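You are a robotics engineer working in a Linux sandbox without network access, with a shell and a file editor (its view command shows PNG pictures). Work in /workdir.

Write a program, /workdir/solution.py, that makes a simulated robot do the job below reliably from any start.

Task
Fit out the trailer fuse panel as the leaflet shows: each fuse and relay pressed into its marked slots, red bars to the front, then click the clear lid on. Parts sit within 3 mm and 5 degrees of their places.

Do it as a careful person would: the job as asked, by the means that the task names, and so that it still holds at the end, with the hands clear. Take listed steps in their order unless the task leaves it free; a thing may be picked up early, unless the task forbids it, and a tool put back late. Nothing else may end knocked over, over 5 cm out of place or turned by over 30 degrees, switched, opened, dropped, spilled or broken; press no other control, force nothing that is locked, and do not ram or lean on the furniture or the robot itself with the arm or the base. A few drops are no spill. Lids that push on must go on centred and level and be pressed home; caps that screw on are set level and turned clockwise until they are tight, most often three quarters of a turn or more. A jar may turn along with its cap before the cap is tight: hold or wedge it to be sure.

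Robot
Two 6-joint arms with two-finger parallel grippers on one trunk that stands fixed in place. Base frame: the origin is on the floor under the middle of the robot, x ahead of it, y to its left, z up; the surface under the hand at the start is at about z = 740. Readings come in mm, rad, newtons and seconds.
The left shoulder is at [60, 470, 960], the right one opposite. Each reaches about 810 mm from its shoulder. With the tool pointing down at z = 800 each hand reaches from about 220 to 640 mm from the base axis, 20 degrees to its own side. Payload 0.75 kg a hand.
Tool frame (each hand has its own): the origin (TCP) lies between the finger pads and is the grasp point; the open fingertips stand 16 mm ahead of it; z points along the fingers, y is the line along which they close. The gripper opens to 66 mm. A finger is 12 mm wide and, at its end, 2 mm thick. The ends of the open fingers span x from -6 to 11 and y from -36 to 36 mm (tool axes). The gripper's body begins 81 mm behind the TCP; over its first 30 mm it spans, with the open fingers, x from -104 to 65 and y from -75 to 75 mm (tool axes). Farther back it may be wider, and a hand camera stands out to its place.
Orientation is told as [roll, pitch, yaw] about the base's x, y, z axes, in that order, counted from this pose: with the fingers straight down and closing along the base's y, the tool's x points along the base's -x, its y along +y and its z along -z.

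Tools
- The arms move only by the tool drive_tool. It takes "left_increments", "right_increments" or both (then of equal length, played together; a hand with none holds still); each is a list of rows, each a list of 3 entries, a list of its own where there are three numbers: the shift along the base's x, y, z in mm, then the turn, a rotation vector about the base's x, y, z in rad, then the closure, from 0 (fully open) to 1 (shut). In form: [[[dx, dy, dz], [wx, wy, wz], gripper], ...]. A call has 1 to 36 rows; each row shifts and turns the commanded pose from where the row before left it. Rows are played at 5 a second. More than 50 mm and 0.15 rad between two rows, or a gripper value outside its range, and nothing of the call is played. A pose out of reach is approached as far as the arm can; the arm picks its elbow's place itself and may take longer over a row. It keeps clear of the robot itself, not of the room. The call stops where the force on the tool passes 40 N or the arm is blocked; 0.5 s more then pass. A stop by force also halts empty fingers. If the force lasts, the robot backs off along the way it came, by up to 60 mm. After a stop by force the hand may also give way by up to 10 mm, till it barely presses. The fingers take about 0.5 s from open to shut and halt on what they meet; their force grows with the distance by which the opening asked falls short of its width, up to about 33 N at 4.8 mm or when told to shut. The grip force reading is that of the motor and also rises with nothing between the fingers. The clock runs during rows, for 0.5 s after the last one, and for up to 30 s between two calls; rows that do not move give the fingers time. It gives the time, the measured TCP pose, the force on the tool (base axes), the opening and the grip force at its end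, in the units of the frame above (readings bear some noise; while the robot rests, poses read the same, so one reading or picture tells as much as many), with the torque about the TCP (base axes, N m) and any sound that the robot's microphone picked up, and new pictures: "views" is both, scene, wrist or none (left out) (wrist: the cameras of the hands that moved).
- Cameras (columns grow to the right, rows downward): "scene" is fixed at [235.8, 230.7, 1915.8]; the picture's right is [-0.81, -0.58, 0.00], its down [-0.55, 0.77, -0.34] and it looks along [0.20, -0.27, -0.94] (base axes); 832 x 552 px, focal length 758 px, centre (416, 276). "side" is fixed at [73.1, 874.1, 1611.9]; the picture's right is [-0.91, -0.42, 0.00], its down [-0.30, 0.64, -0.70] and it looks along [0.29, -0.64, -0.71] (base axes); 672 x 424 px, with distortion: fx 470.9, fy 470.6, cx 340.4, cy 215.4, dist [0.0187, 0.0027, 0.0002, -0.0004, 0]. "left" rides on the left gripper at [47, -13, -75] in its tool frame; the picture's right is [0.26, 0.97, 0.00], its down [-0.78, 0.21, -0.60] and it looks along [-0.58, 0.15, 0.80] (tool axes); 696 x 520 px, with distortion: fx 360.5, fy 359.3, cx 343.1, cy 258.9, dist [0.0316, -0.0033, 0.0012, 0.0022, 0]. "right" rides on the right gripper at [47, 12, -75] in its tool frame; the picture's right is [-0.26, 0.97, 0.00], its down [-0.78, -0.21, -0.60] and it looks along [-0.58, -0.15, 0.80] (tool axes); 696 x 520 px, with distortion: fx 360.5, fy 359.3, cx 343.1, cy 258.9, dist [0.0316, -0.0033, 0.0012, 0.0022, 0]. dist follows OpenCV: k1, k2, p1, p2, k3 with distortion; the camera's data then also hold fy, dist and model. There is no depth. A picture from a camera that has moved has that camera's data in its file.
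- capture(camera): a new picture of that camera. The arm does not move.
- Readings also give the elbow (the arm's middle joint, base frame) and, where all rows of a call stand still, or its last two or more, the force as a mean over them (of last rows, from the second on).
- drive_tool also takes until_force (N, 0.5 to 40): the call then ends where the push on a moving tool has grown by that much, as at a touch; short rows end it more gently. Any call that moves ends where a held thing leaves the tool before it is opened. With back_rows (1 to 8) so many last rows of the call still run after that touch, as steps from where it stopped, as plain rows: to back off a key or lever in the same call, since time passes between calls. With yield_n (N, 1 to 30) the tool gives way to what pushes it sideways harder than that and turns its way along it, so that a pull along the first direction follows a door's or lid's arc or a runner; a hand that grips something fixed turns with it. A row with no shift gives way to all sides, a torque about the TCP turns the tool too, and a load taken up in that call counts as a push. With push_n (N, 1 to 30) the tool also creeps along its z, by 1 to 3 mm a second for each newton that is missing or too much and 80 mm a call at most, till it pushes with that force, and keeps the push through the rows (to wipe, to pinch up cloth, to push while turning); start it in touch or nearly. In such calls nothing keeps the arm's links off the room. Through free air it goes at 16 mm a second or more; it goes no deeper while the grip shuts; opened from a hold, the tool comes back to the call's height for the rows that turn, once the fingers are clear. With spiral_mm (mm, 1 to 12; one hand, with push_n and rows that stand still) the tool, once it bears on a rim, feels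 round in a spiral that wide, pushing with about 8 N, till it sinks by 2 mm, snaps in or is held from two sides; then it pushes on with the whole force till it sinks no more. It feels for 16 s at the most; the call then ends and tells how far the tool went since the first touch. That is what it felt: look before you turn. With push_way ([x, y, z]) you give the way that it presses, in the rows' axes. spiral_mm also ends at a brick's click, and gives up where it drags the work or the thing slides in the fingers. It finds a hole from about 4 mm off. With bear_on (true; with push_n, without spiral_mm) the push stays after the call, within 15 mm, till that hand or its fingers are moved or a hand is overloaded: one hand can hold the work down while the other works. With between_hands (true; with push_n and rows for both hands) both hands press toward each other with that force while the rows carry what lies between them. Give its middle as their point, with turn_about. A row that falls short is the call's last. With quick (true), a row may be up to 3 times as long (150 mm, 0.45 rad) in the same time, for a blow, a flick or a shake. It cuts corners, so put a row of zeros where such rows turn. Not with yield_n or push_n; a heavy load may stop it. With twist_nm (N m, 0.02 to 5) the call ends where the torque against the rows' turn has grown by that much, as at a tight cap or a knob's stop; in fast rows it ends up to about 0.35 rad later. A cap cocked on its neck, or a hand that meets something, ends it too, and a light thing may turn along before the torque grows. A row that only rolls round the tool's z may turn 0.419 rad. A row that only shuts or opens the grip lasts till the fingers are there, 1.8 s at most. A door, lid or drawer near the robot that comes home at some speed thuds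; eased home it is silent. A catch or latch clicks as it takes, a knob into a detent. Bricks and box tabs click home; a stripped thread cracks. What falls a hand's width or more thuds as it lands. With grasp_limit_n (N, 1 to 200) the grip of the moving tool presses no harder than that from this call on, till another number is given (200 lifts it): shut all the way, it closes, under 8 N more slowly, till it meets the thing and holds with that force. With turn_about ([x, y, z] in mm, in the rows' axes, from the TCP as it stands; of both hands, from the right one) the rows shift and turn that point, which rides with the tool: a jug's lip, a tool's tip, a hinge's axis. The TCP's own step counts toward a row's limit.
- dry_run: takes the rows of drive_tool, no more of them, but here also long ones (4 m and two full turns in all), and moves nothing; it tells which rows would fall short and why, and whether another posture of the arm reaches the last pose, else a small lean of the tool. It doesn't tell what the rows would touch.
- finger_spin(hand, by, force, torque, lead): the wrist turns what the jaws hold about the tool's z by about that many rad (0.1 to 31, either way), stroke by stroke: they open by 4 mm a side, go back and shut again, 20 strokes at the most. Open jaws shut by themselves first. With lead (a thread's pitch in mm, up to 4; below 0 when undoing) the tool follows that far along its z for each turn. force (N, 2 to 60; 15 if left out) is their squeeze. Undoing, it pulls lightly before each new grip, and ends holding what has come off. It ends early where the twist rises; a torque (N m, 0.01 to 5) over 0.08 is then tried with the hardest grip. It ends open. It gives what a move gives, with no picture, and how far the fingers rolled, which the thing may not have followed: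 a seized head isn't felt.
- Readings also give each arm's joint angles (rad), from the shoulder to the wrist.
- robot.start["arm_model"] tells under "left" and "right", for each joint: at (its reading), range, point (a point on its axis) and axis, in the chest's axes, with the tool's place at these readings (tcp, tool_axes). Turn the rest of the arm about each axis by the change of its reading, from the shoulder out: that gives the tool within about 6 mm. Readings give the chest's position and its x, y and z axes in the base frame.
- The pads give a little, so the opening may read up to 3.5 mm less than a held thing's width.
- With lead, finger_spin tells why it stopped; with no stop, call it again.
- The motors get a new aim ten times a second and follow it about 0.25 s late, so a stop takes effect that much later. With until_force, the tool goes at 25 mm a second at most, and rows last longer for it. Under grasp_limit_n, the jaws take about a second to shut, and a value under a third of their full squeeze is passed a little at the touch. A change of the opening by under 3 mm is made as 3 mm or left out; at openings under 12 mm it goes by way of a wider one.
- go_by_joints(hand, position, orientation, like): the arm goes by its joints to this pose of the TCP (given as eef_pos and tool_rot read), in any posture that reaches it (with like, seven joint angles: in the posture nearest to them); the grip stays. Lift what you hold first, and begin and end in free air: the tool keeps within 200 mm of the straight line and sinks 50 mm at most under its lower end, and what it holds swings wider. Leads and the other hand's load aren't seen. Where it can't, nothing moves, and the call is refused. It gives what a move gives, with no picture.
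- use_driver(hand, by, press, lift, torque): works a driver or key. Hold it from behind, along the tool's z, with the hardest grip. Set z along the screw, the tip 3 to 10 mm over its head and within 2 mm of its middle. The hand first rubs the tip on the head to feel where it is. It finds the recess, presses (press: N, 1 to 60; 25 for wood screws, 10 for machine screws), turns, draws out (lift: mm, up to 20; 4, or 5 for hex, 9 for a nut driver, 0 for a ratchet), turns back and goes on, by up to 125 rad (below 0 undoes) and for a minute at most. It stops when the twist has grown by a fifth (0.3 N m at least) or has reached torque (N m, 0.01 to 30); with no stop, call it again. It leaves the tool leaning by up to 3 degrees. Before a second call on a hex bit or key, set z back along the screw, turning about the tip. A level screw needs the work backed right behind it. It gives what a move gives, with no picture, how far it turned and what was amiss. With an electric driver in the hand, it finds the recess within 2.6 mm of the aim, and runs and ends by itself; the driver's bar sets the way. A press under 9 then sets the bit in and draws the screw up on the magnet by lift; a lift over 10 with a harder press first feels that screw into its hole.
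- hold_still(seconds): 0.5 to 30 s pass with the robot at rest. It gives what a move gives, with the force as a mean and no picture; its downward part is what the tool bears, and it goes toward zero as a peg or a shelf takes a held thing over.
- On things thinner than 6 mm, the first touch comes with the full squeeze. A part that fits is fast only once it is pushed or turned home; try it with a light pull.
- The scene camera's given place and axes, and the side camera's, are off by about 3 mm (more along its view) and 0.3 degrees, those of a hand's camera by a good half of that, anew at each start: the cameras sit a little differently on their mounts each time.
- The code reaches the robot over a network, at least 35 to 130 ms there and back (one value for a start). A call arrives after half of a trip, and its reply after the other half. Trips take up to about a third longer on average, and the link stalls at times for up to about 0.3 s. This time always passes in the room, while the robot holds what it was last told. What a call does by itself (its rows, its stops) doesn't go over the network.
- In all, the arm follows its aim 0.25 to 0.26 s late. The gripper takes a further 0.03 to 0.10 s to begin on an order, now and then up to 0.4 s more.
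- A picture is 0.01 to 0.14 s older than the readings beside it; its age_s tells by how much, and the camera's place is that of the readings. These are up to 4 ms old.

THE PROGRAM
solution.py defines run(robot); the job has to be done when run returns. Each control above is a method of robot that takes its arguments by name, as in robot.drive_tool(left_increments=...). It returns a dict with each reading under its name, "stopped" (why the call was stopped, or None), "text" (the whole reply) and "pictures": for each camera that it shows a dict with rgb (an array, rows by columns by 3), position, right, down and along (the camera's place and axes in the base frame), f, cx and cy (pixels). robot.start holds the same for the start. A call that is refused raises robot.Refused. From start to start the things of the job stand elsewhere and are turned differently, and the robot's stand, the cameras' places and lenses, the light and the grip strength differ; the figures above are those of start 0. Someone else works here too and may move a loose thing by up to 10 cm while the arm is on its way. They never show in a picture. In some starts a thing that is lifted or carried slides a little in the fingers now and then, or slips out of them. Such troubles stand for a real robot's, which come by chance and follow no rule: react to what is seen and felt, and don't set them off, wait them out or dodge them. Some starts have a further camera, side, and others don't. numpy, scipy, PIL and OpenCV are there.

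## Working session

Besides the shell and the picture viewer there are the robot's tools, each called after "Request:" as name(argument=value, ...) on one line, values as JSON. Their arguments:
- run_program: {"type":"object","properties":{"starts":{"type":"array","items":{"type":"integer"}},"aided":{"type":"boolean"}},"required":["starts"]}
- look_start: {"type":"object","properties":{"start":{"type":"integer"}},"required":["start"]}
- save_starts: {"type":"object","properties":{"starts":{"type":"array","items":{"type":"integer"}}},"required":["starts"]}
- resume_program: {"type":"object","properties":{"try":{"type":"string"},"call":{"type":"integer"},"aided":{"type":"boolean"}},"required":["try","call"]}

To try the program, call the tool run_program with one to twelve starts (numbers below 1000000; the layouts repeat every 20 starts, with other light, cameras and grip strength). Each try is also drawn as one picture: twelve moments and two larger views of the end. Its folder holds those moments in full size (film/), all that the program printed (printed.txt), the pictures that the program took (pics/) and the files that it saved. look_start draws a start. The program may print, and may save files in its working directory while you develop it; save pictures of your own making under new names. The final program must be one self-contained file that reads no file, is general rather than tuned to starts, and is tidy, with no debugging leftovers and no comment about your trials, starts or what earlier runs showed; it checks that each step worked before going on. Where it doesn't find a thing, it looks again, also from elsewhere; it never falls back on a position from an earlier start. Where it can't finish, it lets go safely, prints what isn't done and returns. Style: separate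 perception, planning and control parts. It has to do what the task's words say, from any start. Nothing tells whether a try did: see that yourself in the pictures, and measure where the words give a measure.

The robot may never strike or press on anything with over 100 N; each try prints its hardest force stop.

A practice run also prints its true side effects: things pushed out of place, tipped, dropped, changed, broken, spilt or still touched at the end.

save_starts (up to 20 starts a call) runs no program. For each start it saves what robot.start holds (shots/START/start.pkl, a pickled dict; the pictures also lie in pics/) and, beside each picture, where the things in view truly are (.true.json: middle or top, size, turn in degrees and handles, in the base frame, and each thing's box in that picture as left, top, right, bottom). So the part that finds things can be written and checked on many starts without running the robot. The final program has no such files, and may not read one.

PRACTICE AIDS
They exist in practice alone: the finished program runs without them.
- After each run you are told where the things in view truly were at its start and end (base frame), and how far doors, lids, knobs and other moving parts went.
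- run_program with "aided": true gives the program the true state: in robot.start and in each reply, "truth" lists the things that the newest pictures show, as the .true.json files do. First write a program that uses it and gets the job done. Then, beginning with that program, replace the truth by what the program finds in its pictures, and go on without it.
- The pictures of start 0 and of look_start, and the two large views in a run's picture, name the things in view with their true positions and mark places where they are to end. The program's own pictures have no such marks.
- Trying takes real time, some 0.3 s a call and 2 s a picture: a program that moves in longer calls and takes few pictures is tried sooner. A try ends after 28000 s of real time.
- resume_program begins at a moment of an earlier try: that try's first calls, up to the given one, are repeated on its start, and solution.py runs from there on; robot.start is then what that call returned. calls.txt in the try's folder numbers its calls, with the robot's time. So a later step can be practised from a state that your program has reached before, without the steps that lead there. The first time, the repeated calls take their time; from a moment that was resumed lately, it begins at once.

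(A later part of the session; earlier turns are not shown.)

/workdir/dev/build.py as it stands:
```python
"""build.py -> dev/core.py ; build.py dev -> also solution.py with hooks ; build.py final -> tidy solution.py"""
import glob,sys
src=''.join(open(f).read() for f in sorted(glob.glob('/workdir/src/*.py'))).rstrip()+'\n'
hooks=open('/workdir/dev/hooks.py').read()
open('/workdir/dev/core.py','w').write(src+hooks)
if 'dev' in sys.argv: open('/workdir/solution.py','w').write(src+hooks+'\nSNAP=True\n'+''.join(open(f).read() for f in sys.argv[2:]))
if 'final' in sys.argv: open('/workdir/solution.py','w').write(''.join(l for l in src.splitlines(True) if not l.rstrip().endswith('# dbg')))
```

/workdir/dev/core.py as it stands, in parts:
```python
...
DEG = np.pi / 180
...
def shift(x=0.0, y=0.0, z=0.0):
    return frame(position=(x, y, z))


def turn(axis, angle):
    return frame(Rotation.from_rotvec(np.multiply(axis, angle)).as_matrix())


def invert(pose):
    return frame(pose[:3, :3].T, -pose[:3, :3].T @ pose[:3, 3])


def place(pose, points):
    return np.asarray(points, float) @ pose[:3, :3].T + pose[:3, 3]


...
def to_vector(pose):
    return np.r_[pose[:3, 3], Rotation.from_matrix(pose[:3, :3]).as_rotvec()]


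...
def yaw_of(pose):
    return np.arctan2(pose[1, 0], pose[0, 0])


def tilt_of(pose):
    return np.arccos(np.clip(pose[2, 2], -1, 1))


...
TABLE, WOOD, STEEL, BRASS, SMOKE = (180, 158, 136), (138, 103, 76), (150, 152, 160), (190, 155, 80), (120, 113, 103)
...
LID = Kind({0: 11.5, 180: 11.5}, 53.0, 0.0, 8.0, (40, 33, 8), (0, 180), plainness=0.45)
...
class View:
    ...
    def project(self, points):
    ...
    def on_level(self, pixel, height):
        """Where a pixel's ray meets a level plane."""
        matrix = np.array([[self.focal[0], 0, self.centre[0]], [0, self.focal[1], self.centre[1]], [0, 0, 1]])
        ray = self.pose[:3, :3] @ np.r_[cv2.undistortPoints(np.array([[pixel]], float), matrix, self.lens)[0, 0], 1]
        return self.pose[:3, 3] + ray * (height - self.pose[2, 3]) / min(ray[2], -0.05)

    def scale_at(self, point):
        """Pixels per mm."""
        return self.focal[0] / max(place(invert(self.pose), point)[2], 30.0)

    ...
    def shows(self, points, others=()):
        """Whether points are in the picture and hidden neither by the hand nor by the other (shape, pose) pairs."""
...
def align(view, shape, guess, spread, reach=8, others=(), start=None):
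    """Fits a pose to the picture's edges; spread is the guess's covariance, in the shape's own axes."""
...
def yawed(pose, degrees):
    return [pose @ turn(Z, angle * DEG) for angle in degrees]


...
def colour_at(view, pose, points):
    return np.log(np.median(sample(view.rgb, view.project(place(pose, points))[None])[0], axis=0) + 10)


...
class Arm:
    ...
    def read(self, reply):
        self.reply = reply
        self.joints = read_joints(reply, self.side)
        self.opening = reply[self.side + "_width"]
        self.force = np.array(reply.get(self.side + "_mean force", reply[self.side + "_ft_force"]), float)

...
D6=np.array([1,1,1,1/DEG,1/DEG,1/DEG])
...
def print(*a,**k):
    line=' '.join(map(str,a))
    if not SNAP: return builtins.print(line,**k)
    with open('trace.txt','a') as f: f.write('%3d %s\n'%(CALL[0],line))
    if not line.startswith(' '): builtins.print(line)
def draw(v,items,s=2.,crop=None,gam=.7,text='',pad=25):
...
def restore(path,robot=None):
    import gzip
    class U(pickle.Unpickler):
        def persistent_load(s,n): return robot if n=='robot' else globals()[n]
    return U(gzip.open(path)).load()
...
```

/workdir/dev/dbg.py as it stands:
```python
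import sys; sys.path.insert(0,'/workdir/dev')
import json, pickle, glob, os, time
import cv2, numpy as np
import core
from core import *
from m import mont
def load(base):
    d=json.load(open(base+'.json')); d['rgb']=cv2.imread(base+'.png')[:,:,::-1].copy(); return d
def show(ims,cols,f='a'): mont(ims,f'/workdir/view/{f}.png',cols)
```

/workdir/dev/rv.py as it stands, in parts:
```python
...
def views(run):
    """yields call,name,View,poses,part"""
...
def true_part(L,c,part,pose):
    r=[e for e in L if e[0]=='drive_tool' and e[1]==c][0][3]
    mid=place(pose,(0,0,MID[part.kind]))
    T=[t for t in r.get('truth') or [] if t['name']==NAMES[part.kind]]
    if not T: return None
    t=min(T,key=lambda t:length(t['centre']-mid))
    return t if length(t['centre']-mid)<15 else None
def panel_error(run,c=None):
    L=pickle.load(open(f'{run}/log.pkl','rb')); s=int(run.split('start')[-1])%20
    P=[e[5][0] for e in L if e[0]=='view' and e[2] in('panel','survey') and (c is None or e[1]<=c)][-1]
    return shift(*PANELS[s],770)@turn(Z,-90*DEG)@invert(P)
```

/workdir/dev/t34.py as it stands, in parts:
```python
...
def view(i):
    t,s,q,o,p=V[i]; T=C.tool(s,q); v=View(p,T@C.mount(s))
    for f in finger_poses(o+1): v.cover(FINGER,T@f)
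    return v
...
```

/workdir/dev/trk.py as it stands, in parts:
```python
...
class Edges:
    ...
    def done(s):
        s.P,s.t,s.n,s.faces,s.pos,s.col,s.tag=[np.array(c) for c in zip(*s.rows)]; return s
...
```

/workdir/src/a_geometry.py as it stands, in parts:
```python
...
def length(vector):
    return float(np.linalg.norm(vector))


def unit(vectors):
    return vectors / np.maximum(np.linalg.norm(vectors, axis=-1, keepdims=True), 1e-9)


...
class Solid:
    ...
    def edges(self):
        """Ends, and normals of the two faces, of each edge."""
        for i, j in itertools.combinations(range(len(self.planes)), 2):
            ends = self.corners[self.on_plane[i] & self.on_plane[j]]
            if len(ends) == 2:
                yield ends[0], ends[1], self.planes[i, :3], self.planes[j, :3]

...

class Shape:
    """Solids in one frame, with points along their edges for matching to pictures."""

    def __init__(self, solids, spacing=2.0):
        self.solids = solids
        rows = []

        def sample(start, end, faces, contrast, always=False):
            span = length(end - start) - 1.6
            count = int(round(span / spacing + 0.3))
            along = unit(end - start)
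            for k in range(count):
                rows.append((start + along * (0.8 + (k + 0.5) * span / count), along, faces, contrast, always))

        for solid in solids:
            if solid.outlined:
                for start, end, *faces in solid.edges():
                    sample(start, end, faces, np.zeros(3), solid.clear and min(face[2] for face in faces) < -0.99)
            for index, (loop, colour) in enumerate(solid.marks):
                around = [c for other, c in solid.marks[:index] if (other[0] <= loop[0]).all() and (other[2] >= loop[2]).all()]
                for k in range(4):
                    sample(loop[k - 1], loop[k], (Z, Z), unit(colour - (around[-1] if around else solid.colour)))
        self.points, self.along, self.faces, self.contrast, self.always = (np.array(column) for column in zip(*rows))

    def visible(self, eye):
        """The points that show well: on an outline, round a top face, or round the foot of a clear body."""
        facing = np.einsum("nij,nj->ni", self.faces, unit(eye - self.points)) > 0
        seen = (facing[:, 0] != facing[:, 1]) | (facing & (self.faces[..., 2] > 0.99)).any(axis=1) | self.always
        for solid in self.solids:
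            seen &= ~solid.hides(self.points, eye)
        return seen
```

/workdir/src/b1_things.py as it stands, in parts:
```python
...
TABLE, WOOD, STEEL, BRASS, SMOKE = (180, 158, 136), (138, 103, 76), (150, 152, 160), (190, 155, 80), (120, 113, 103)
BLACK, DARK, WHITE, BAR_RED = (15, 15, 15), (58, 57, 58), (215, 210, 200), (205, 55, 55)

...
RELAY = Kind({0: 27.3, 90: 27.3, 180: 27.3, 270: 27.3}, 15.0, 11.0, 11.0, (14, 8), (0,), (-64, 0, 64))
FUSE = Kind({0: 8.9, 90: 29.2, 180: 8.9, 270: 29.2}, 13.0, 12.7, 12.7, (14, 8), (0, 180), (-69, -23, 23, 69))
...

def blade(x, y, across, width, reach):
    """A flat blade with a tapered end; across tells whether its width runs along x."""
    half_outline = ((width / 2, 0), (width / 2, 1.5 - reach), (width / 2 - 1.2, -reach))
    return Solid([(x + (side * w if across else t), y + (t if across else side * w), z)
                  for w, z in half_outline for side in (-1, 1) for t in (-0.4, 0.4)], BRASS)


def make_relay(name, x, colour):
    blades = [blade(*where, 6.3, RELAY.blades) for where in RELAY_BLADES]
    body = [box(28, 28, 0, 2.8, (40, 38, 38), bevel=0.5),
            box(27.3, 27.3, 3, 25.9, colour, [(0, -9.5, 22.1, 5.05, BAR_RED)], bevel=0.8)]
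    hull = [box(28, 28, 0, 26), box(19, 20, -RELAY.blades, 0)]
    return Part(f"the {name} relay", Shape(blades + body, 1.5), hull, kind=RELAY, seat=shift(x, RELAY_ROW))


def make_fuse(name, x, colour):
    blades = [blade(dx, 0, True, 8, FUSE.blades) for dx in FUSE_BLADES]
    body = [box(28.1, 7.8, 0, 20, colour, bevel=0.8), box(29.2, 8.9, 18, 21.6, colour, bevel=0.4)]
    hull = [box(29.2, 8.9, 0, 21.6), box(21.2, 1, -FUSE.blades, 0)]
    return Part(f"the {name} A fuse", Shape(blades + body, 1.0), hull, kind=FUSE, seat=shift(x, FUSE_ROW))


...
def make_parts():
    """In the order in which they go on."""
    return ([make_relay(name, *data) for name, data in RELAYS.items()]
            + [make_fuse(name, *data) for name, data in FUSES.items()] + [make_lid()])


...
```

View /workdir/view/a.png

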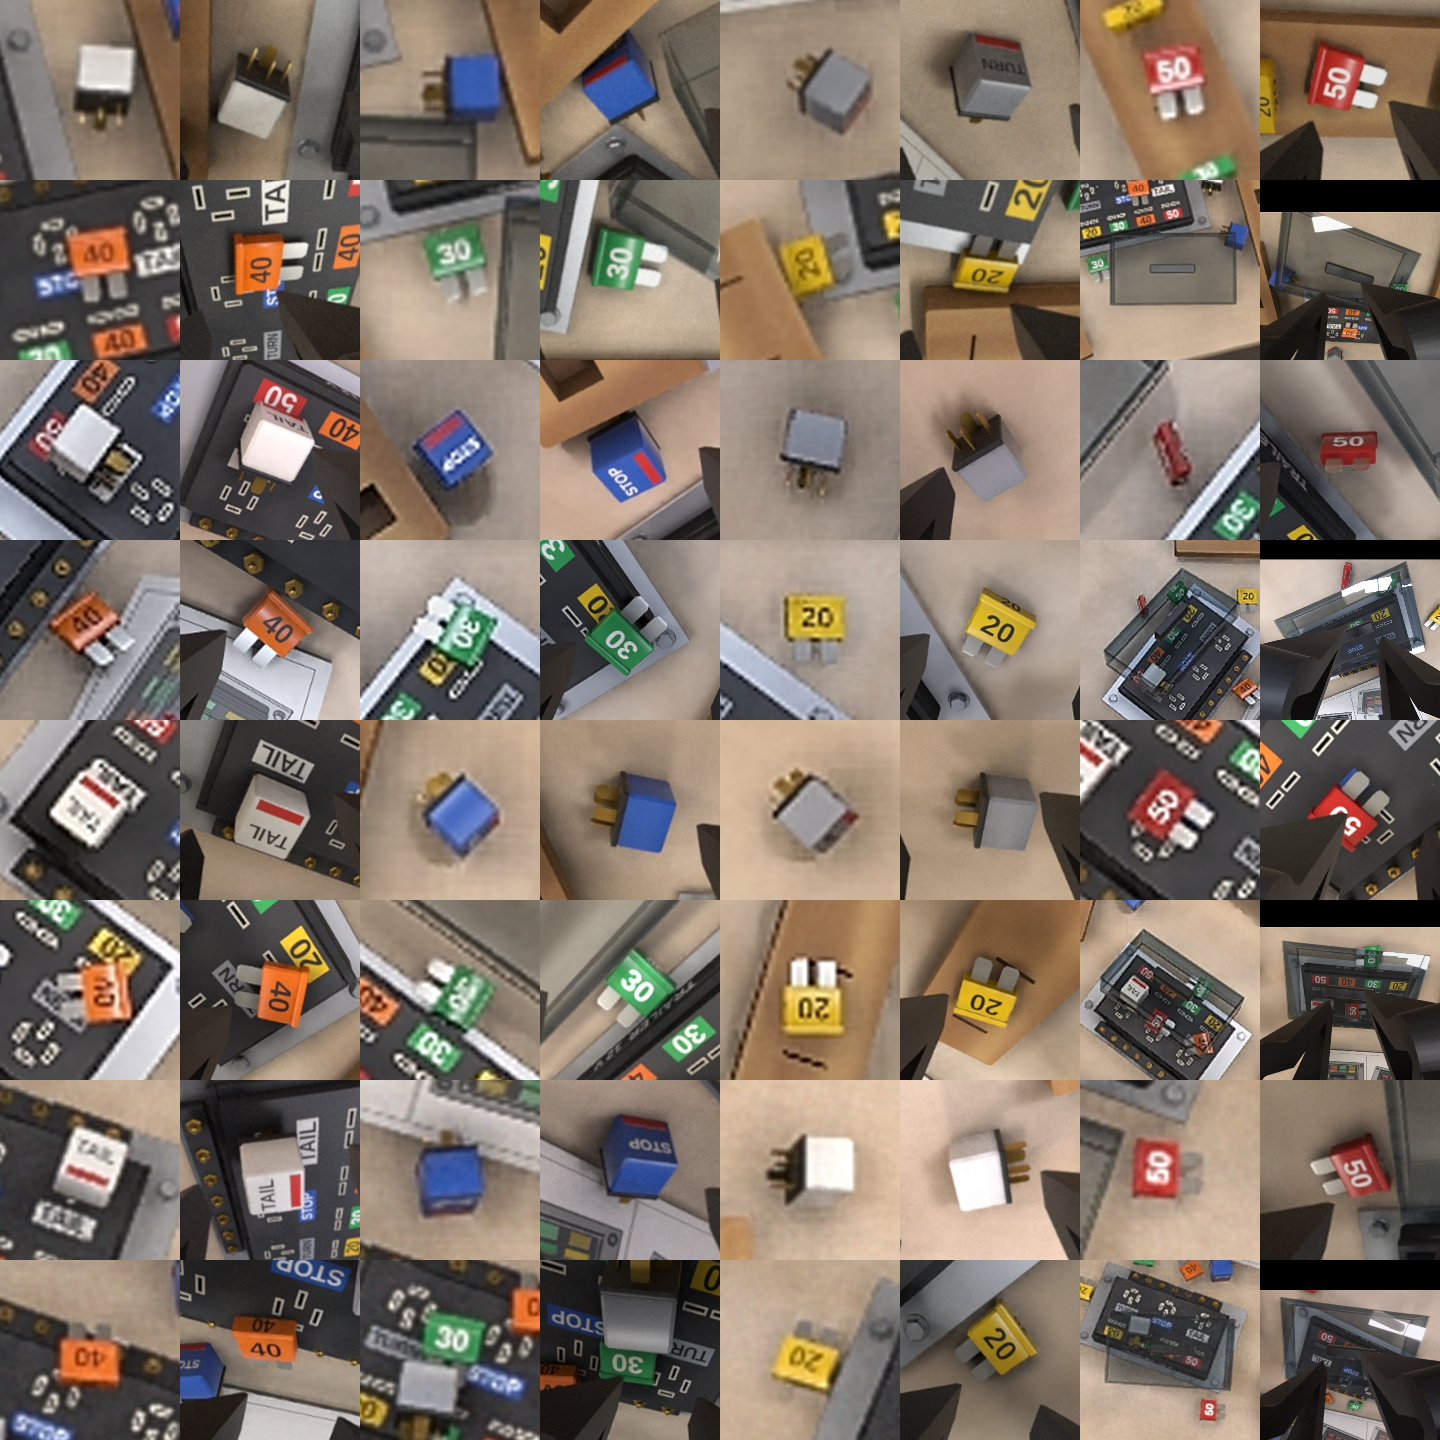

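```bash
cd /workdir && python3 - <<'E'
import re
s=open('src/a_geometry.py').read()
old=s[s.index('class Shape:'):s.index('    def visible(self, eye):')]
new='''class Shape:
    """Solids in one frame, with points along their edges for matching to pictures."""

    def __init__(self, solids, spacing=2.0):
        self.solids = solids
        rows = []

        def sample(start, end, faces, middle, colour, contrast=(0, 0, 0), always=False):
            span = length(end - start) - 1.6
            count = int(round(span / spacing + 0.3))
            along = unit(end - start)
            for k in range(count):
                point = start + along * (0.8 + (k + 0.5) * span / count)
                inward = middle - point - along * (along @ (middle - point))
                rows.append((point, along, faces, point + 1.6 * unit(inward), colour, contrast, always))

        for solid in solids:
            if solid.outlined:
                for start, end, *faces in solid.edges():
                    foot = min(face[2] for face in faces) < -0.99
                    sample(start, end, faces, solid.corners.mean(axis=0), solid.colour, always=solid.clear and foot)
            for index, (loop, colour) in enumerate(solid.marks):
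                around = [c for other, c in solid.marks[:index] if (other[0] <= loop[0]).all() and (other[2] >= loop[2]).all()]
                contrast = unit(colour - (around[-1] if around else solid.colour))
                for k in range(4):
                    sample(loop[k - 1], loop[k], (Z, Z), loop.mean(axis=0), colour, contrast)
        self.points, self.along, self.faces, self.inner, self.colours, self.contrast, self.always = map(np.array, zip(*rows))

'''
s=s.replace(old,new)
open('src/a_geometry.py','w').write(s)
s=open('src/b1_things.py').read()
s=s.replace("def blade(x, y, across, width, reach):","def blade(x, y, across, width, reach, metal):").replace("for t in (-0.4, 0.4)], BRASS)","for t in (-0.4, 0.4)], metal)")
s=s.replace("blade(*where, 6.3, RELAY.blades)","blade(*where, 6.3, RELAY.blades, BRASS)").replace("blade(dx, 0, True, 8, FUSE.blades)","blade(dx, 0, True, 8, FUSE.blades, TIN)")
s=s.replace("BLACK, DARK, WHITE, BAR_RED = (15, 15, 15), (58, 57, 58), (215, 210, 200), (205, 55, 55)","BLACK, DARK, WHITE, BAR_RED, TIN = (15, 15, 15), (58, 57, 58), (215, 210, 200), (205, 55, 55), (195, 195, 195)")
open('src/b1_things.py','w').write(s)
E
python3 dev/build.py
cat > dev/t61.py <<'E'
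from dbg import *
def likeness(rgb, colour):
    wanted = np.log(np.add(colour, 10.0))
    error = np.log(rgb + 10) - wanted.astype(np.float32)
    light = error.mean(axis=-1)
    hue = np.square(error - light[..., None]).sum(axis=-1)
    return np.exp(-hue / (0.17 + 0.8 * wanted.std()) ** 2 - ((light + 0.15) / 0.7) ** 2)
def spots(before, after, part, count=3):
    old, new = (np.log(cv2.blur(v.rgb, (3, 3)) + 20) for v in (before, after))
    change = np.linalg.norm(new - old - np.median(new - old, axis=(0, 1)), axis=2)
    blob = cv2.GaussianBlur(np.clip(change / 0.2 - 0.4, 0, 1) * likeness(after.rgb, part.shape.solids[-1].colour), (0, 0), 6)
    out=[]
    for _ in range(count):
        _, sc, _, peak = cv2.minMaxLoc(blob); out.append((sc,peak)); cv2.circle(blob, peak, 22, 0, -1)
    return out
def samples():
  for s in (21,24,27,32):
    for k in range(8):
        D=restore(f'runs/032_start{s}/drop{k}.pkl'); D['part']=make_parts()[k]; yield s,k,D
if __name__=='__main__':
  for s,k,D in samples():
    if k==7: continue
    c=np.array(D['truth']['centre'])
    print(s,k,' | '.join('%.2f %3.0f'%(sc,length(D['after'].on_level(p,c[2])-c)) for sc,p in spots(D['before'],D['after'],D['part'])))
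E
python3 dev/t61.py
```

```text
21 0 0.56  13 | 0.29 687 | 0.28 753
21 1 0.57  12 | 0.05 448 | 0.05 663
21 2 0.64  13 | 0.30 866 | 0.27 792
21 3 0.24  20 | 0.19  90 | 0.11  48
21 4 0.47  10 | 0.36 185 | 0.31 190
21 5 0.26  13 | 0.08 623 | 0.07 761
21 6 0.48   4 | 0.29  59 | 0.12  71
24 0 0.58   5 | 0.19 710 | 0.16 604
24 1 0.41   3 | 0.10 788 | 0.09 584
24 2 0.66   8 | 0.21 578 | 0.20 494
24 3 0.18   3 | 0.16 144 | 0.14 103
24 4 0.31   8 | 0.26 223 | 0.18 214
24 5 0.27  11 | 0.05  57 | 0.04  74
24 6 0.37   7 | 0.19  91 | 0.13 127
27 0 0.47   2 | 0.30 606 | 0.15 760
27 1 0.31   7 | 0.04 612 | 0.03 690
27 2 0.46   5 | 0.36 611 | 0.28 692
27 3 0.31   6 | 0.15 175 | 0.07 714
27 4 0.32 180 | 0.29   5 | 0.28 146
27 5 0.19   7 | 0.04 793 | 0.03 878
27 6 0.40  14 | 0.14  37 | 0.11  34
32 0 0.58   6 | 0.52 550 | 0.31 548
32 1 0.57   3 | 0.04 682 | 0.04 654
32 2 0.51 280 | 0.42 182 | 0.26  11
32 3 0.31   9 | 0.18 331 | 0.07 320
32 4 0.49   6 | 0.41 256 | 0.36 230
32 5 0.35   7 | 0.03 923 | 0.03 878
32 6 0.42   7 | 0.29 143 | 0.13 181
```

```bash
cd /workdir && cat > dev/t62.py <<'E'
from t61 import *
def spots(before, after, part, last, count=3):
    old, new = (cv2.blur(v.rgb, (3, 3)) for v in (before, after))
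    change = np.log((new + 20) / (old + 20))
    change = np.linalg.norm(change - np.median(change, axis=(0, 1)), axis=2)
    own, *others = (likeness(new, colour) for colour in (part.shape.solids[-1].colour, TABLE, WOOD))
    own = own * own / (own + sum(others) + 1e-6)
    blob = cv2.GaussianBlur(np.clip(change / 0.2 - 0.4, 0, 1) * own, (0, 0), 6)
    r=np.linalg.norm(np.indices(blob.shape[::-1]).T - after.project(np.r_[last[:2,3],750]),axis=2)/after.scale_at(last[:3,3])
    blob=blob*np.exp(-(r/330)**4)
    out=[]
    for _ in range(count):
        _, sc, _, peak = cv2.minMaxLoc(blob); out.append((sc,peak)); cv2.circle(blob, peak, 22, 0, -1)
    return out
if __name__=='__main__':
  for s,k,D in samples():
    if k==7: continue
    c=np.array(D['truth']['centre'])
    print(s,k,' | '.join('%.2f %3.0f'%(sc,length(D['after'].on_level(p,c[2])-c)) for sc,p in spots(D['before'],D['after'],D['part'],D['last'])), (D['after'].on_level(spots(D['before'],D['after'],D['part'],D['last'])[0][1],c[2])-c).round())
E
python3 dev/t62.py
```

```text
Traceback (most recent call last):
  File "/workdir/dev/t62.py", line 19, in <module>
    print(s,k,' | '.join('%.2f %3.0f'%(sc,length(D['after'].on_level(p,c[2])-c)) for sc,p in spots(D['before'],D['after'],D['part'],D['last'])), (D['after'].on_level(spots(D['before'],D['after'],D['part'],D['last'])[0][1],c[2])-c).round())
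                                                                                             ~~~~~^^^^^^^^^^^^^^^^^^^^^^^^^^^^^^^^^^^^^^^^^^^^
  File "/workdir/dev/t62.py", line 13, in spots
    _, sc, _, peak = cv2.minMaxLoc(blob); out.append((sc,peak)); cv2.circle(blob, peak, 22, 0, -1)
                                                                 ~~~~~~~~~~^^^^^^^^^^^^^^^^^^^^^^^
cv2.error: OpenCV(4.12.0) :-1: error: (-5:Bad argument) in function 'circle'
> Overload resolution failed:
>  - Layout of the output array img is incompatible with cv::Mat
>  - Expected Ptr<cv::UMat> for argument 'img'
```

```bash
cd /workdir && sed -i 's|blob=blob\*np.exp(-(r/330)\*\*4)|blob*=np.exp(-(r/330)**4)|' dev/t62.py && python3 dev/t62.py
```

```text
21 0 0.33  13 | 0.07  66 | 0.04  29 [  9. -10.   0.]
21 1 0.55  12 | 0.01  33 | 0.01  36 [ -2. -12.   0.]
21 2 0.30  13 | 0.09 147 | 0.02 561 [ -2. -13.   0.]
21 3 0.14  89 | 0.09  19 | 0.05  48 [87. 17.  0.]
21 4 0.38  12 | 0.24 189 | 0.09 184 [10. -7.  0.]
21 5 0.14  14 | 0.00  29 | 0.00  36 [13. -6.  0.]
21 6 0.47   4 | 0.07  61 | 0.03  73 [2. 3. 0.]
24 0 0.38   6 | 0.07 158 | 0.03  33 [-5.  4.  0.]
24 1 0.34   4 | 0.01  37 | 0.01  41 [ 3. -2.  0.]
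24 2 0.34   7 | 0.05  42 | 0.05 109 [-0.  7.  0.]
24 3 0.06   3 | 0.04 238 | 0.03 143 [ 3. -0.  0.]
24 4 0.21   8 | 0.13 227 | 0.05 223 [-8.  1.  0.]
24 5 0.22  14 | 0.00  38 | 0.00  30 [14.  1.  0.]
24 6 0.36   7 | 0.03  88 | 0.02  72 [-3.  6.  0.]
27 0 0.29   3 | 0.02 190 | 0.02  42 [ 3. -1.  0.]
27 1 0.27   6 | 0.00  46 | 0.00  42 [-2.  6.  0.]
27 2 0.19   2 | 0.01  48 | 0.00  50 [-0.  2.  0.]
27 3 0.14   8 | 0.03 174 | 0.02 219 [-0. -8.  0.]
27 4 0.20   5 | 0.16 146 | 0.08 179 [-2.  4.  0.]
27 5 0.09   8 | 0.00  45 | 0.00 136 [4. 7. 0.]
27 6 0.36  12 | 0.03  37 | 0.02  60 [10.  7. -0.]
32 0 0.34   8 | 0.15  34 | 0.05 141 [8. 1. 0.]
32 1 0.54   3 | 0.01  41 | 0.01  45 [-3. -1.  0.]
32 2 0.30 280 | 0.22 186 | 0.10 220 [-69. 271.   0.]
32 3 0.15  10 | 0.04 333 | 0.02 328 [-6.  8.  0.]
32 4 0.49   7 | 0.25 262 | 0.09 230 [-7. -1.  0.]
32 5 0.26   9 | 0.01  35 | 0.01  33 [ 9. -1.  0.]
32 6 0.39   7 | 0.08 145 | 0.03 188 [-7. -1.  0.]
```

```bash
cd /workdir && cat > dev/t63.py <<'E'
from t62 import *
from multiprocessing import Pool
ATT=[np.eye(4),turn(X,np.pi)]+[turn(axis,a*DEG) for axis in (X,Y) for a in (90,-90)]
def scattered(poses, middle, shifts, turns, random):
    """Poses, each shifted, and turned about a point of its own, at random."""
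    moved = poses.copy()
    moved[:, :3, :3] = Rotation.from_rotvec(random.normal(size=(len(poses), 3)) * turns).as_matrix() @ poses[:, :3, :3]
    moved[:, :3, 3] += (poses - moved)[:, :3, :3] @ middle + random.normal(size=(len(poses), 3)) * shifts
    return moved
class Judge:
    def __init__(s,view,shape,dist):
        s.view,s.shape=view,shape
        s.chosen=np.arange(len(shape.points))[::1+len(shape.points)//260]
        s.sides=unit(np.random.default_rng(0).normal(size=(300,3))); s.mid=shape.points.mean(0)
        s.seen=np.array([shape.visible(s.mid+dist*d)[s.chosen] for d in s.sides])
        pal,s.idx=np.unique(shape.colours[s.chosen],axis=0,return_inverse=True)
        s.tints=np.array([likeness(view.rgb,c) for c in pal])*view.free
    def blur(s,mm,scale):
        sg=mm*scale
        s.maps=np.array([cv2.GaussianBlur(m,(0,0),sg) for m in s.view.edge_maps*s.view.free])*np.sqrt(1+(sg/1.4)**2)
    def __call__(s,poses):
        v,sh=s.view,s.shape
        eye=np.einsum('nij,ni->nj',poses[:,:3,:3],v.pose[:3,3]-poses[:,:3,3])-s.mid
        seen=s.seen[(eye@s.sides.T).argmax(1)]
        n,k=np.nonzero(seen); c=s.chosen[k]
        px,ah,inn=(v.project((p[s.chosen]@poses[:,:3,:3].transpose(0,2,1)+poses[:,None,:3,3])[seen]) for p in (sh.points,sh.points+sh.along,sh.inner))
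        d=np.round(np.arctan2(*(ah-px).T[::-1])*12/np.pi).astype(int)%12
        col,row=np.round(px).clip(0,v.size-1).astype(int).T
        e=s.maps[d,row,col]
        col,row=np.round(inn).clip(0,v.size-1).astype(int).T
        t=s.tints[s.idx[k],row,col]
        return np.bincount(n,e*(0.4+t)+TW*t,len(poses))/np.maximum(seen.sum(1),1)
TW=0.25
def roam(views,shape,poses,size):
    random=np.random.default_rng(0); mid=shape.points.mean(0)
    J=[Judge(v,shape,length(v.pose[:3,3]-poses[0,:3,3])) for v in views]
    for mm,keep in ((3,300),(2.4,200),(1.8,120),(1.3,80),(1,40),(.7,20),(.5,10)):
        for j in J: j.blur(mm*size,j.view.scale_at(poses[0,:3,3]))
        sc=np.concatenate([sum(j(poses[i:i+4000]) for j in J) for i in range(0,len(poses),4000)])
        best=poses[np.argsort(-sc)[:keep]]
        poses=np.vstack([best,scattered(np.repeat(best,4000//keep,0),mid,0.8*mm*size,1.3*mm*size/np.linalg.norm(shape.points-mid,axis=1).mean(),random)])
    return best[0],sc.max()/len(J)
def one(a):
    s,k=a; D=restore(f'runs/032_start{s}/drop{k}.pkl'); part=make_parts()[k]; t0=time.time()
    random=np.random.default_rng(1); c=np.array(D['truth']['centre']); mid=part.shape.points.mean(0); N=20000
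    if k<7:
        p=min((p for sc,p in spots(D['before'],D['after'],part,D['last'])),key=lambda p:length(D['after'].on_level(p,c[2])-c))
        lo,hi=(D['after'].on_level(p,z) for z in (742,795))
        att=np.array([turn(Z,y*DEG)@a@shift(0,0,-12) for y in range(0,360,5) for a in ATT])
        poses=att[random.integers(0,len(att),N)]; poses[:,:3,3]+=lo+(hi-lo)*random.random((N,1))
        poses=scattered(poses,mid,5,random.choice([.03,.03,.3],(N,1)),random)
    else:
        poses=np.repeat(D['last'][None],N,0); poses[:,2,3]=760
        poses=scattered(poses,mid,(18,18,12),(.15,.12,.2),random)
    pose,sc=roam(D['views']+[D['after']],part.shape,poses,1 if k<7 else 2)
    MID={RELAY:7.5,FUSE:4.45,LID:29.6}[part.kind]
    sh=[round(align(v,part.shape,pose,[1,1,1,.01,.01,.01],4).share,2) for v in D['views']]
    txt='%d %d score %.2f err %s tilt %.0f/%d yaw %.0f/%d shares %s %.0fs'%(s,k,sc,(place(pose,(0,0,MID))-c).round(1),tilt_of(pose)/DEG,D['truth'].get('tilt',0),yaw_of(pose)/DEG,D['truth']['yaw'],sh,time.time()-t0)
    return txt,[draw(v,[(part.shape,pose)],180,'auto',pad=12,text='%d/%d'%(s,k)) for v in D['views'][:2]]
if __name__=='__main__':
    ims=[]
    with Pool(2) as p:
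        for txt,im in p.imap(one,[(s,k) for s in (21,24,27,32) for k in eval(sys.argv[1])]): print(txt); ims+=im
    show(ims,8)
E
OMP_NUM_THREADS=1 python3 dev/t63.py "range(8)"
```

```text
21 0 score 0.48 err [-2.2 -6.6  0.2] tilt 92/90 yaw -111/-109 shares [0.81, 0.82, 0.85] 7s
21 1 score 0.55 err [-1.2 -5.6  0.7] tilt 89/90 yaw 167/168 shares [0.84, 0.85, 0.84] 7s
21 2 score 0.57 err [-0.2 -7.3  2.1] tilt 91/90 yaw -46/-46 shares [0.87, 0.86, 0.8] 7s
21 3 score 0.81 err [ 2.3 -4.2  0.9] tilt 91/88 yaw 89/-92 shares [0.92, 0.92, 0.8] 6s
21 4 score 0.86 err [ 0.3 -5.4  1. ] tilt 86/88 yaw -96/-94 shares [0.78, 0.86, 0.78] 5s
21 5 score 0.71 err [ 1.  -4.5  0.7] tilt 93/88 yaw 91/-87 shares [0.75, 0.76, 0.97] 6s
21 6 score 0.61 err [ 2.4 -5.   1.8] tilt 106/104 yaw 1/-176 shares [0.65, 0.76, 0.6] 6s
21 7 score 0.74 err [ 0.5 -4.6  0.2] tilt 14/15 yaw -105/-104 shares [0.67, 0.59, 0.81] 12s
24 0 score 0.65 err [1.5 0.1 1.2] tilt 89/90 yaw -88/-88 shares [0.9, 0.8, 0.81] 7s
24 1 score 0.74 err [ 0.9 -0.9 -1.1] tilt 4/0 yaw -103/-103 shares [0.64, 0.81, 0.81] 7s
24 2 score 0.64 err [ 2.9  0.7 -0.8] tilt 90/90 yaw 27/26 shares [0.86, 0.89, 0.76] 7s
24 3 score 0.70 err [  1.8   0.9 -13.2] tilt 3/180 yaw -33/147 shares [0.72, 0.82, 0.62] 6s
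24 4 score 0.77 err [2.3 0.3 0.5] tilt 111/118 yaw -108/-105 shares [0.67, 0.8, 0.63] 6s
24 5 score 0.82 err [0.9 0.9 1.3] tilt 90/88 yaw 99/-81 shares [0.93, 0.97, 0.76] 6s
24 6 score 0.84 err [ 2.5  0.4 -0.3] tilt 90/88 yaw -145/36 shares [0.88, 0.81, 0.84] 6s
24 7 score 0.55 err [1.  1.1 0. ] tilt 20/19 yaw -94/-94 shares [0.77, 0.73, 0.55] 12s
27 0 score 0.73 err [ 0.4 -0.  -0.3] tilt 1/0 yaw -91/-90 shares [0.83, 0.91, 0.88] 7s
27 1 score 0.54 err [ 0.5  0.6 -1.1] tilt 87/90 yaw -110/83 shares [0.72, 0.42, 0.76] 7s
27 2 score 0.56 err [ 1.1  0.8 -0.8] tilt 91/90 yaw 105/86 shares [0.9, 0.77, 0.87] 7s
27 3 score 0.76 err [ 0.   1.9 -0.1] tilt 95/88 yaw -179/-177 shares [0.67, 0.72, 0.87] 5s
27 4 score 0.79 err [0.8 0.3 1.2] tilt 88/88 yaw -136/44 shares [0.69, 0.61, 0.61] 5s
27 5 score 0.61 err [ 0.9 -0.7 -0.8] tilt 88/89 yaw 5/-175 shares [0.76, 0.87, 0.89] 6s
27 6 score 0.85 err [ 0.8  0.2 -0.2] tilt 90/88 yaw 125/-55 shares [0.83, 0.82, 0.84] 6s
27 7 score 0.58 err [0.4 1.7 1.1] tilt 20/20 yaw -89/-89 shares [0.74, 0.71, 0.67] 13s
32 0 score 0.87 err [-0.7 -0.1 -0.9] tilt 0/0 yaw -91/-90 shares [0.73, 0.8, 0.85] 7s
32 1 score 0.62 err [-0.6  1.7 -1.9] tilt 92/90 yaw -62/-63 shares [0.84, 0.81, 0.81] 7s
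32 2 score 0.19 err [-25.4 178.  -19.3] tilt 35/90 yaw 176/-163 shares [0.5, 0.0, 0.0] 7s
32 3 score 0.53 err [ 0.2 -0.8  0.9] tilt 87/88 yaw 16/16 shares [0.91, 0.88, 0.83] 5s
32 4 score 0.65 err [ 0.  -1.  -1.1] tilt 85/84 yaw -72/-73 shares [0.86, 0.72, 0.93] 6s
32 5 score 0.53 err [ 0.3 -0.8 -0.5] tilt 86/88 yaw -82/-82 shares [0.52, 0.68, 0.83] 5s
32 6 score 0.79 err [-0.8 -0.5 -0.6] tilt 90/88 yaw -86/-87 shares [0.75, 0.8, 0.81] 6s
32 7 score 0.57 err [-0.1 -0.4 -0.2] tilt 16/17 yaw -72/-72 shares [0.75, 0.65, 0.74] 12s
```

View /workdir/view/a.png

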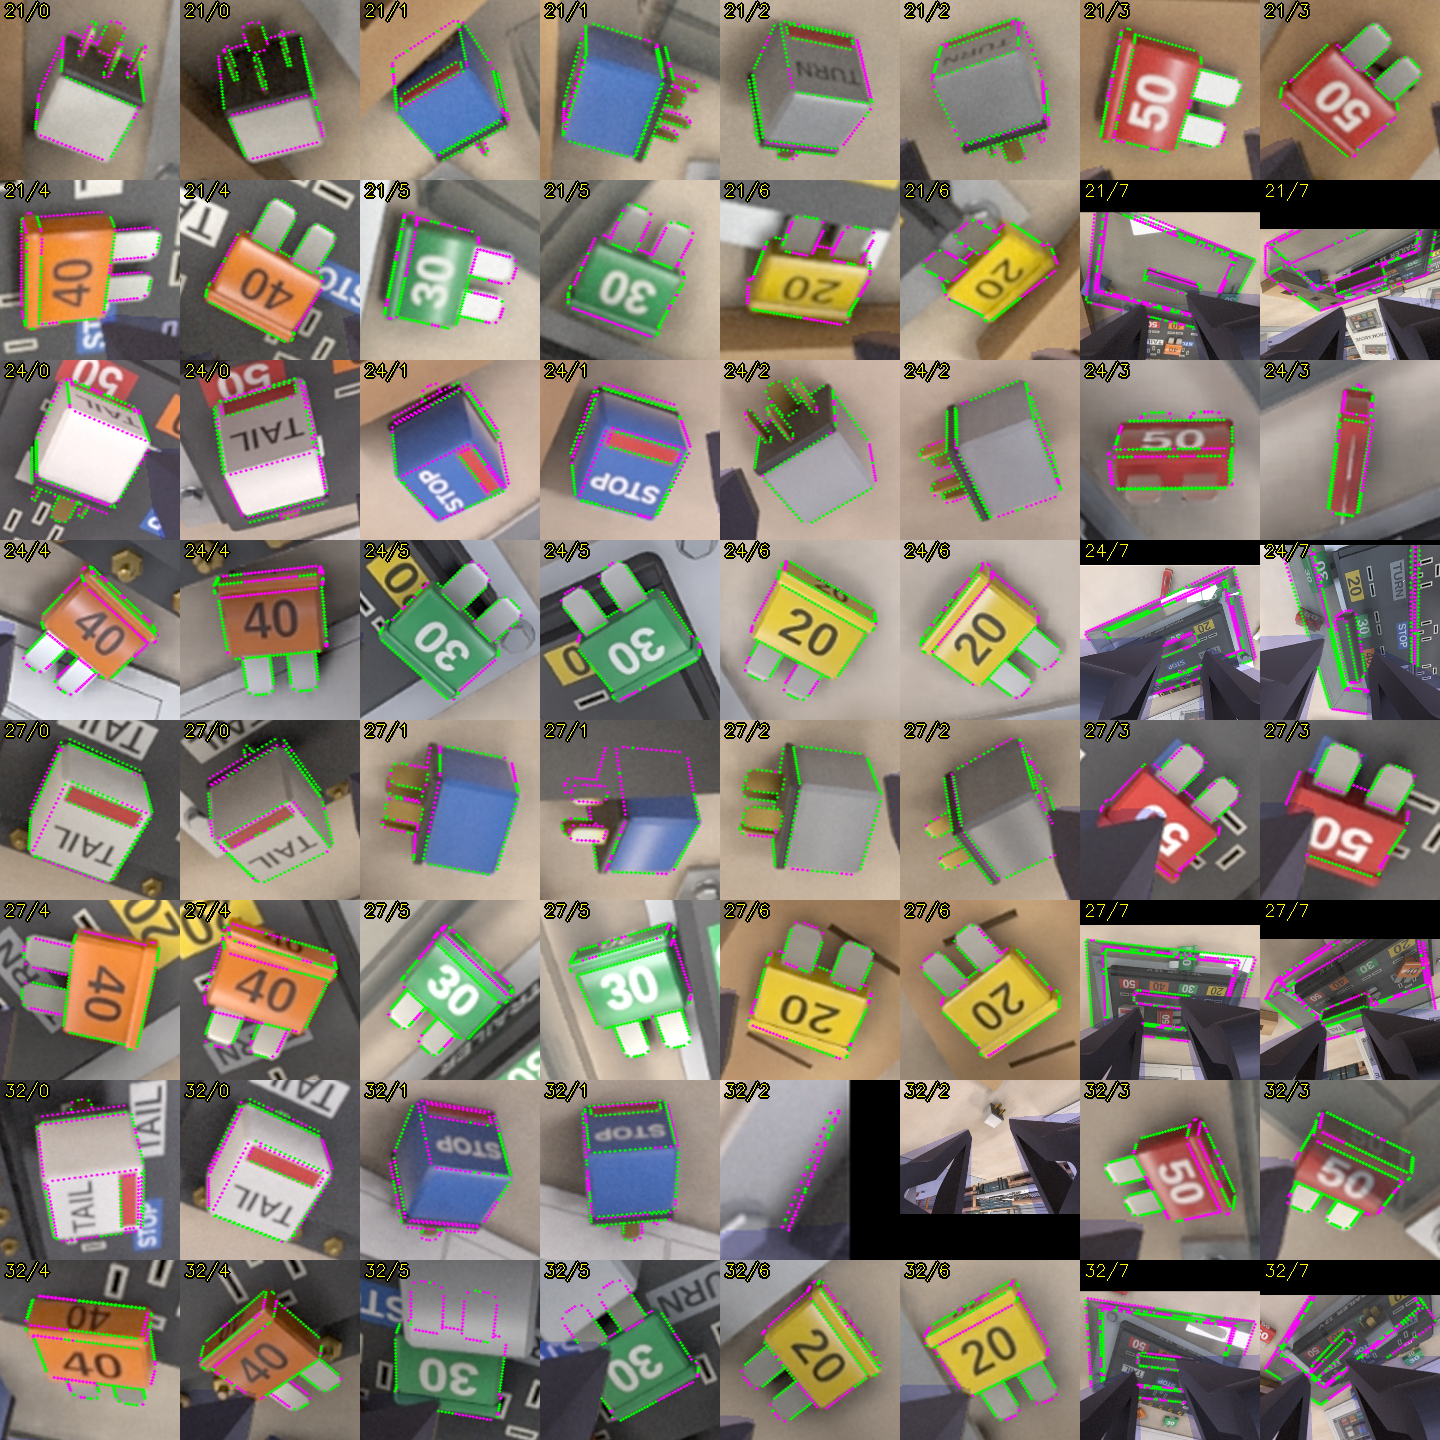

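```bash
cd /workdir && cat > dev/t64.py <<'E'
from rv import *
from t61 import likeness
from multiprocessing import Pool
PARTS=make_parts()
def tint(view,shape,pose):
    seen=shape.visible(place(invert(pose),view.pose[:3,3])); seen[seen]=view.shows(place(pose,shape.inner[seen]))
    px=sample(view.rgb,view.project(place(pose,shape.inner[seen]))[None])[0]
    return np.mean([likeness(p,c) for p,c in zip(px,shape.colours[seen])])
def one(run):
    out=[];last=None
    L={(e[1],e[2]):e for e in pickle.load(open(f'{run}/log.pkl','rb')) if e[0]=='view'}
    for c,name,mk,poses,part in views(run):
        if name!='locate' or part is None or part.kind is LID: continue
        if part.name==last: continue
        last=part.name; v=mk(); pose=poses[0]; g=L[c,name][6]
        own=tint(v,part.shape,pose)
        oth={p.name.split()[1]:round(tint(v,p.shape,pose)-own,2) for p in PARTS if p.kind is part.kind and p.name!=part.name}
        red=[]
        if part.kind is RELAY:
            for q in yawed(pose,(0,90,180,270)):
                pts=place(q,[(x,-9.5,25.9) for x in (-5,0,5)]); r,gr,b=colour_at(v,np.eye(4),pts); red.append(round(float(r-max(gr,b)),2))
        out.append((part.name.split()[1],round(own,2),max(oth.items(),key=lambda e:e[1]),red,round(length((pose-g)[:2,3]),1)))
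    return out
with Pool(2) as p: R=sum(p.map(one,sorted(glob.glob('runs/031_*')+glob.glob('runs/028_*'))),[])
for n in ('TAIL','STOP','TURN','50','40','30','20'):
    r=[x for x in R if x[0]==n]
    print(n,'own',np.percentile([x[1] for x in r],[0,50,100]).tolist(),'rival',[(a,float(b)) for a,b in sorted((x[2] for x in r),key=lambda e:-e[1])[:3]],'red margin',sorted(round(x[3][0]-max(x[3][1:]),2) for x in r if x[3])[:4],'shift',sorted(x[4] for x in r)[-4:])
E
python3 dev/t64.py
```

```text
TAIL own [0.4, 0.59, 0.74] rival [('TURN', 0.02), ('TURN', -0.01), ('TURN', -0.07)] red margin [0.47, 0.48, 0.6, 0.63] shift [3.0, 3.2, 4.6, 6.2]
STOP own [0.34, 0.49, 0.64] rival [('TURN', -0.1), ('TURN', -0.15), ('TURN', -0.16)] red margin [0.97, 1.02, 1.03, 1.04] shift [2.7, 2.8, 2.8, 3.1]
TURN own [0.41, 0.51, 0.69] rival [('TAIL', 0.16), ('TAIL', 0.13), ('TAIL', 0.1)] red margin [0.6, 0.68, 0.68, 0.7] shift [2.4, 2.6, 2.7, 2.9]
50 own [0.17, 0.515, 0.59] rival [('40', 0.01), ('40', -0.0), ('40', -0.0)] red margin [] shift [2.7, 3.1, 3.4, 3.4]
40 own [0.17, 0.64, 0.73] rival [('20', -0.06), ('50', -0.1), ('50', -0.13)] red margin [] shift [2.7, 2.8, 3.1, 3.3]
30 own [0.21, 0.53, 0.63] rival [('20', -0.14), ('20', -0.33), ('20', -0.35)] red margin [] shift [2.6, 2.6, 2.7, 2.9]
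20 own [0.17, 0.63, 0.76] rival [('40', -0.02), ('40', -0.03), ('40', -0.03)] red margin [] shift [2.0, 2.1, 2.2, 2.4]
```

```bash
cd /workdir && cat > dev/t65.py <<'E'
from rv import *
run=sys.argv[1]; lo,hi=int(sys.argv[2]),int(sys.argv[3])
L=pickle.load(open(f'{run}/log.pkl','rb'))
for c,name,mk,poses,part in views(run):
    if lo<=c<=hi and name!='panel':
        E=panel_error(run,c); pose=E@poses[0]; t=true_part(L,c,part,pose); v=mk()
        mid=place(pose,(0,0,MID[part.kind]))
        print(c,name,'est',mid.round(1),'yaw %.1f tilt %.1f'%(yaw_of(pose)/DEG,tilt_of(pose)/DEG),'true',t and (t['centre'],t['yaw'],t.get('tilt')),'ray',unit(mid-(E@v.pose)[:3,3]).round(2).tolist())
E
python3 dev/t65.py runs/031_start17 120 200
```

```text
120 locate est [492.  154.5 764.3] yaw -55.5 tilt 0.3 true ([494.0, 154.0, 765.0], -56.0, 0) ray [0.5, -0.55, -0.67]
123 locate est [491.8 154.3 764.1] yaw -55.5 tilt 0.2 true ([494.0, 154.0, 765.0], -56.0, 0) ray [0.59, -0.63, -0.51]
126 hold est [489.4 153.3 794.6] yaw -55.4 tilt 1.3 true ([490.0, 153.0, 796.0], -56.0, 1) ray [0.58, -0.63, -0.52]
129 hold est [481.9 -20.3 800.4] yaw -90.2 tilt 2.1 true ([482.0, -21.0, 801.0], -91.0, 2) ray [0.11, -0.86, -0.5]
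131 hold est [476.9 -24.3 796.7] yaw -90.2 tilt 0.7 true ([477.0, -25.0, 798.0], -91.0, 1) ray [0.12, -0.86, -0.5]
134 hold est [479.1 -22.8 781.9] yaw -90.2 tilt 0.4 true ([479.0, -23.0, 782.0], -91.0, 1) ray [0.12, -0.86, -0.49]
136 hold est [480.4 -21.1 777.8] yaw -90.5 tilt 0.4 true ([479.0, -22.0, 782.0], -91.0, 1) ray [0.13, -0.84, -0.52]
136 hold est [480.  -26.5 777.8] yaw -90.4 tilt 2.3 true ([479.0, -22.0, 782.0], -91.0, 1) ray [0.12, -0.86, -0.5]
142 locate est [478.7 -23.3 774.4] yaw -90.6 tilt 0.5 true ([479.0, -23.0, 775.0], -90.0, 0) ray [0.13, -0.78, -0.61]
149 locate est [478.5 -23.6 774.3] yaw -90.0 tilt 0.9 true ([479.0, -23.0, 775.0], -90.0, 0) ray [0.1, 0.56, -0.82]
151 locate est [478.6 -23.3 774.4] yaw -90.1 tilt 0.8 true ([479.0, -23.0, 775.0], -90.0, 0) ray [0.12, 0.69, -0.71]
157 hold est [478.5 -22.6 818.9] yaw -89.9 tilt 1.4 true ([478.0, -23.0, 820.0], -90.0, 1) ray [0.1, 0.69, -0.71]
160 hold est [ 477.7 -139.6  805.5] yaw -90.1 tilt 1.9 true ([478.0, -139.0, 806.0], -90.0, 2) ray [0.1, 0.7, -0.7]
162 hold est [ 478.7 -135.4  795. ] yaw -89.5 tilt 0.1 true ([479.0, -135.0, 795.0], -89.0, 1) ray [0.11, 0.7, -0.7]
164 hold est [ 479.  -136.9  784.4] yaw -90.0 tilt 0.2 true ([479.0, -137.0, 785.0], -90.0, 1) ray [0.13, 0.7, -0.7]
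172 locate est [ 479.2 -137.3  774.3] yaw -90.0 tilt 0.5 true ([479.0, -137.0, 775.0], -90.0, 1) ray [0.15, 0.64, -0.76]
179 locate est [565.4 207.8 764.1] yaw -55.8 tilt 0.3 true ([567.0, 206.0, 765.0], -56.0, 0) ray [0.52, -0.53, -0.67]
183 locate est [565.3 207.5 764. ] yaw -55.9 tilt 0.1 true ([567.0, 206.0, 765.0], -56.0, 0) ray [0.59, -0.63, -0.51]
186 hold est [562.3 207.9 789.6] yaw -55.8 tilt 1.4 true ([563.0, 205.0, 795.0], -56.0, 1) ray [0.57, -0.61, -0.55]
186 hold est [565.  202.5 790.7] yaw -55.6 tilt 2.2 true ([563.0, 205.0, 795.0], -56.0, 1) ray [0.57, -0.64, -0.52]
189 hold est [479.9 -15.4 801.8] yaw -90.6 tilt 2.4 true ([479.0, -17.0, 805.0], -91.0, 2) ray [0.11, -0.85, -0.52]
189 hold est [479.4 -21.2 801.9] yaw -90.5 tilt 2.3 true ([479.0, -17.0, 805.0], -91.0, 2) ray [0.1, -0.87, -0.49]
191 hold est [479.6 -16.6 793.1] yaw -90.4 tilt 0.6 true ([478.0, -18.0, 797.0], -91.0, 2) ray [0.13, -0.85, -0.51]
191 hold est [478.9 -22.8 793.2] yaw -90.4 tilt 0.9 true ([478.0, -18.0, 797.0], -91.0, 2) ray [0.12, -0.87, -0.48]
193 hold est [478.7 -16.1 786.4] yaw -90.0 tilt 2.0 true ([477.0, -18.0, 790.0], -90.0, 3) ray [0.14, -0.86, -0.5]
193 hold est [478.6 -22.  786.6] yaw -89.7 tilt 0.4 true ([477.0, -18.0, 790.0], -90.0, 3) ray [0.13, -0.87, -0.47]
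195 hold est [479.  -16.  783.8] yaw -90.2 tilt 1.0 true ([477.0, -18.0, 788.0], -90.0, 3) ray [0.14, -0.85, -0.5]
195 hold est [478.3 -21.7 784.8] yaw -90.0 tilt 1.2 true ([477.0, -18.0, 788.0], -90.0, 3) ray [0.12, -0.87, -0.47]
```

```bash
cd /workdir && cat > dev/t66.py <<'E'
from rv import *
run='runs/031_start17'; core.DEBUG=True
L=pickle.load(open(f'{run}/log.pkl','rb')); G={(e[1],e[2]):e[6] for e in L if e[0]=='view'}
ims=[];done=set()
for c,name,mk,poses,part in views(run):
    if c in(126,183,186,193) and name!='panel' and c not in done:
        done.add(c); v=mk(); g=G[c,name] if name=='hold' else poses[0]
        m=align(v,part.shape,g,[.5,.5,.5,.007,.01,.007],4); print(c,m.share,m.count,m.merit,to_vector(invert(g)@m.pose)*D6)
        ims.append(draw(v,[(part.shape,g)],720,'auto',pad=25,text=str(c)))
show(ims,2)
E
python3 dev/t66.py
```

```text
126 0.2971014492753623 41 9.401644872725118 [-0.  -0.1  0.3 -0.1 -0.3  0.2]
183 0.7772511848341233 164 34.73109448123084 [ 0.6  0.1 -0.4 -0.1  0.2  0.2]
186 0.3724137931034483 54 8.443048239793933 [ 0.1 -0.   0.5  0.1  0.5  0. ]
193 0.3888888888888889 56 9.346553418100005 [ 0.4  0.1  0.4  0.3  0.6 -0.2]
```

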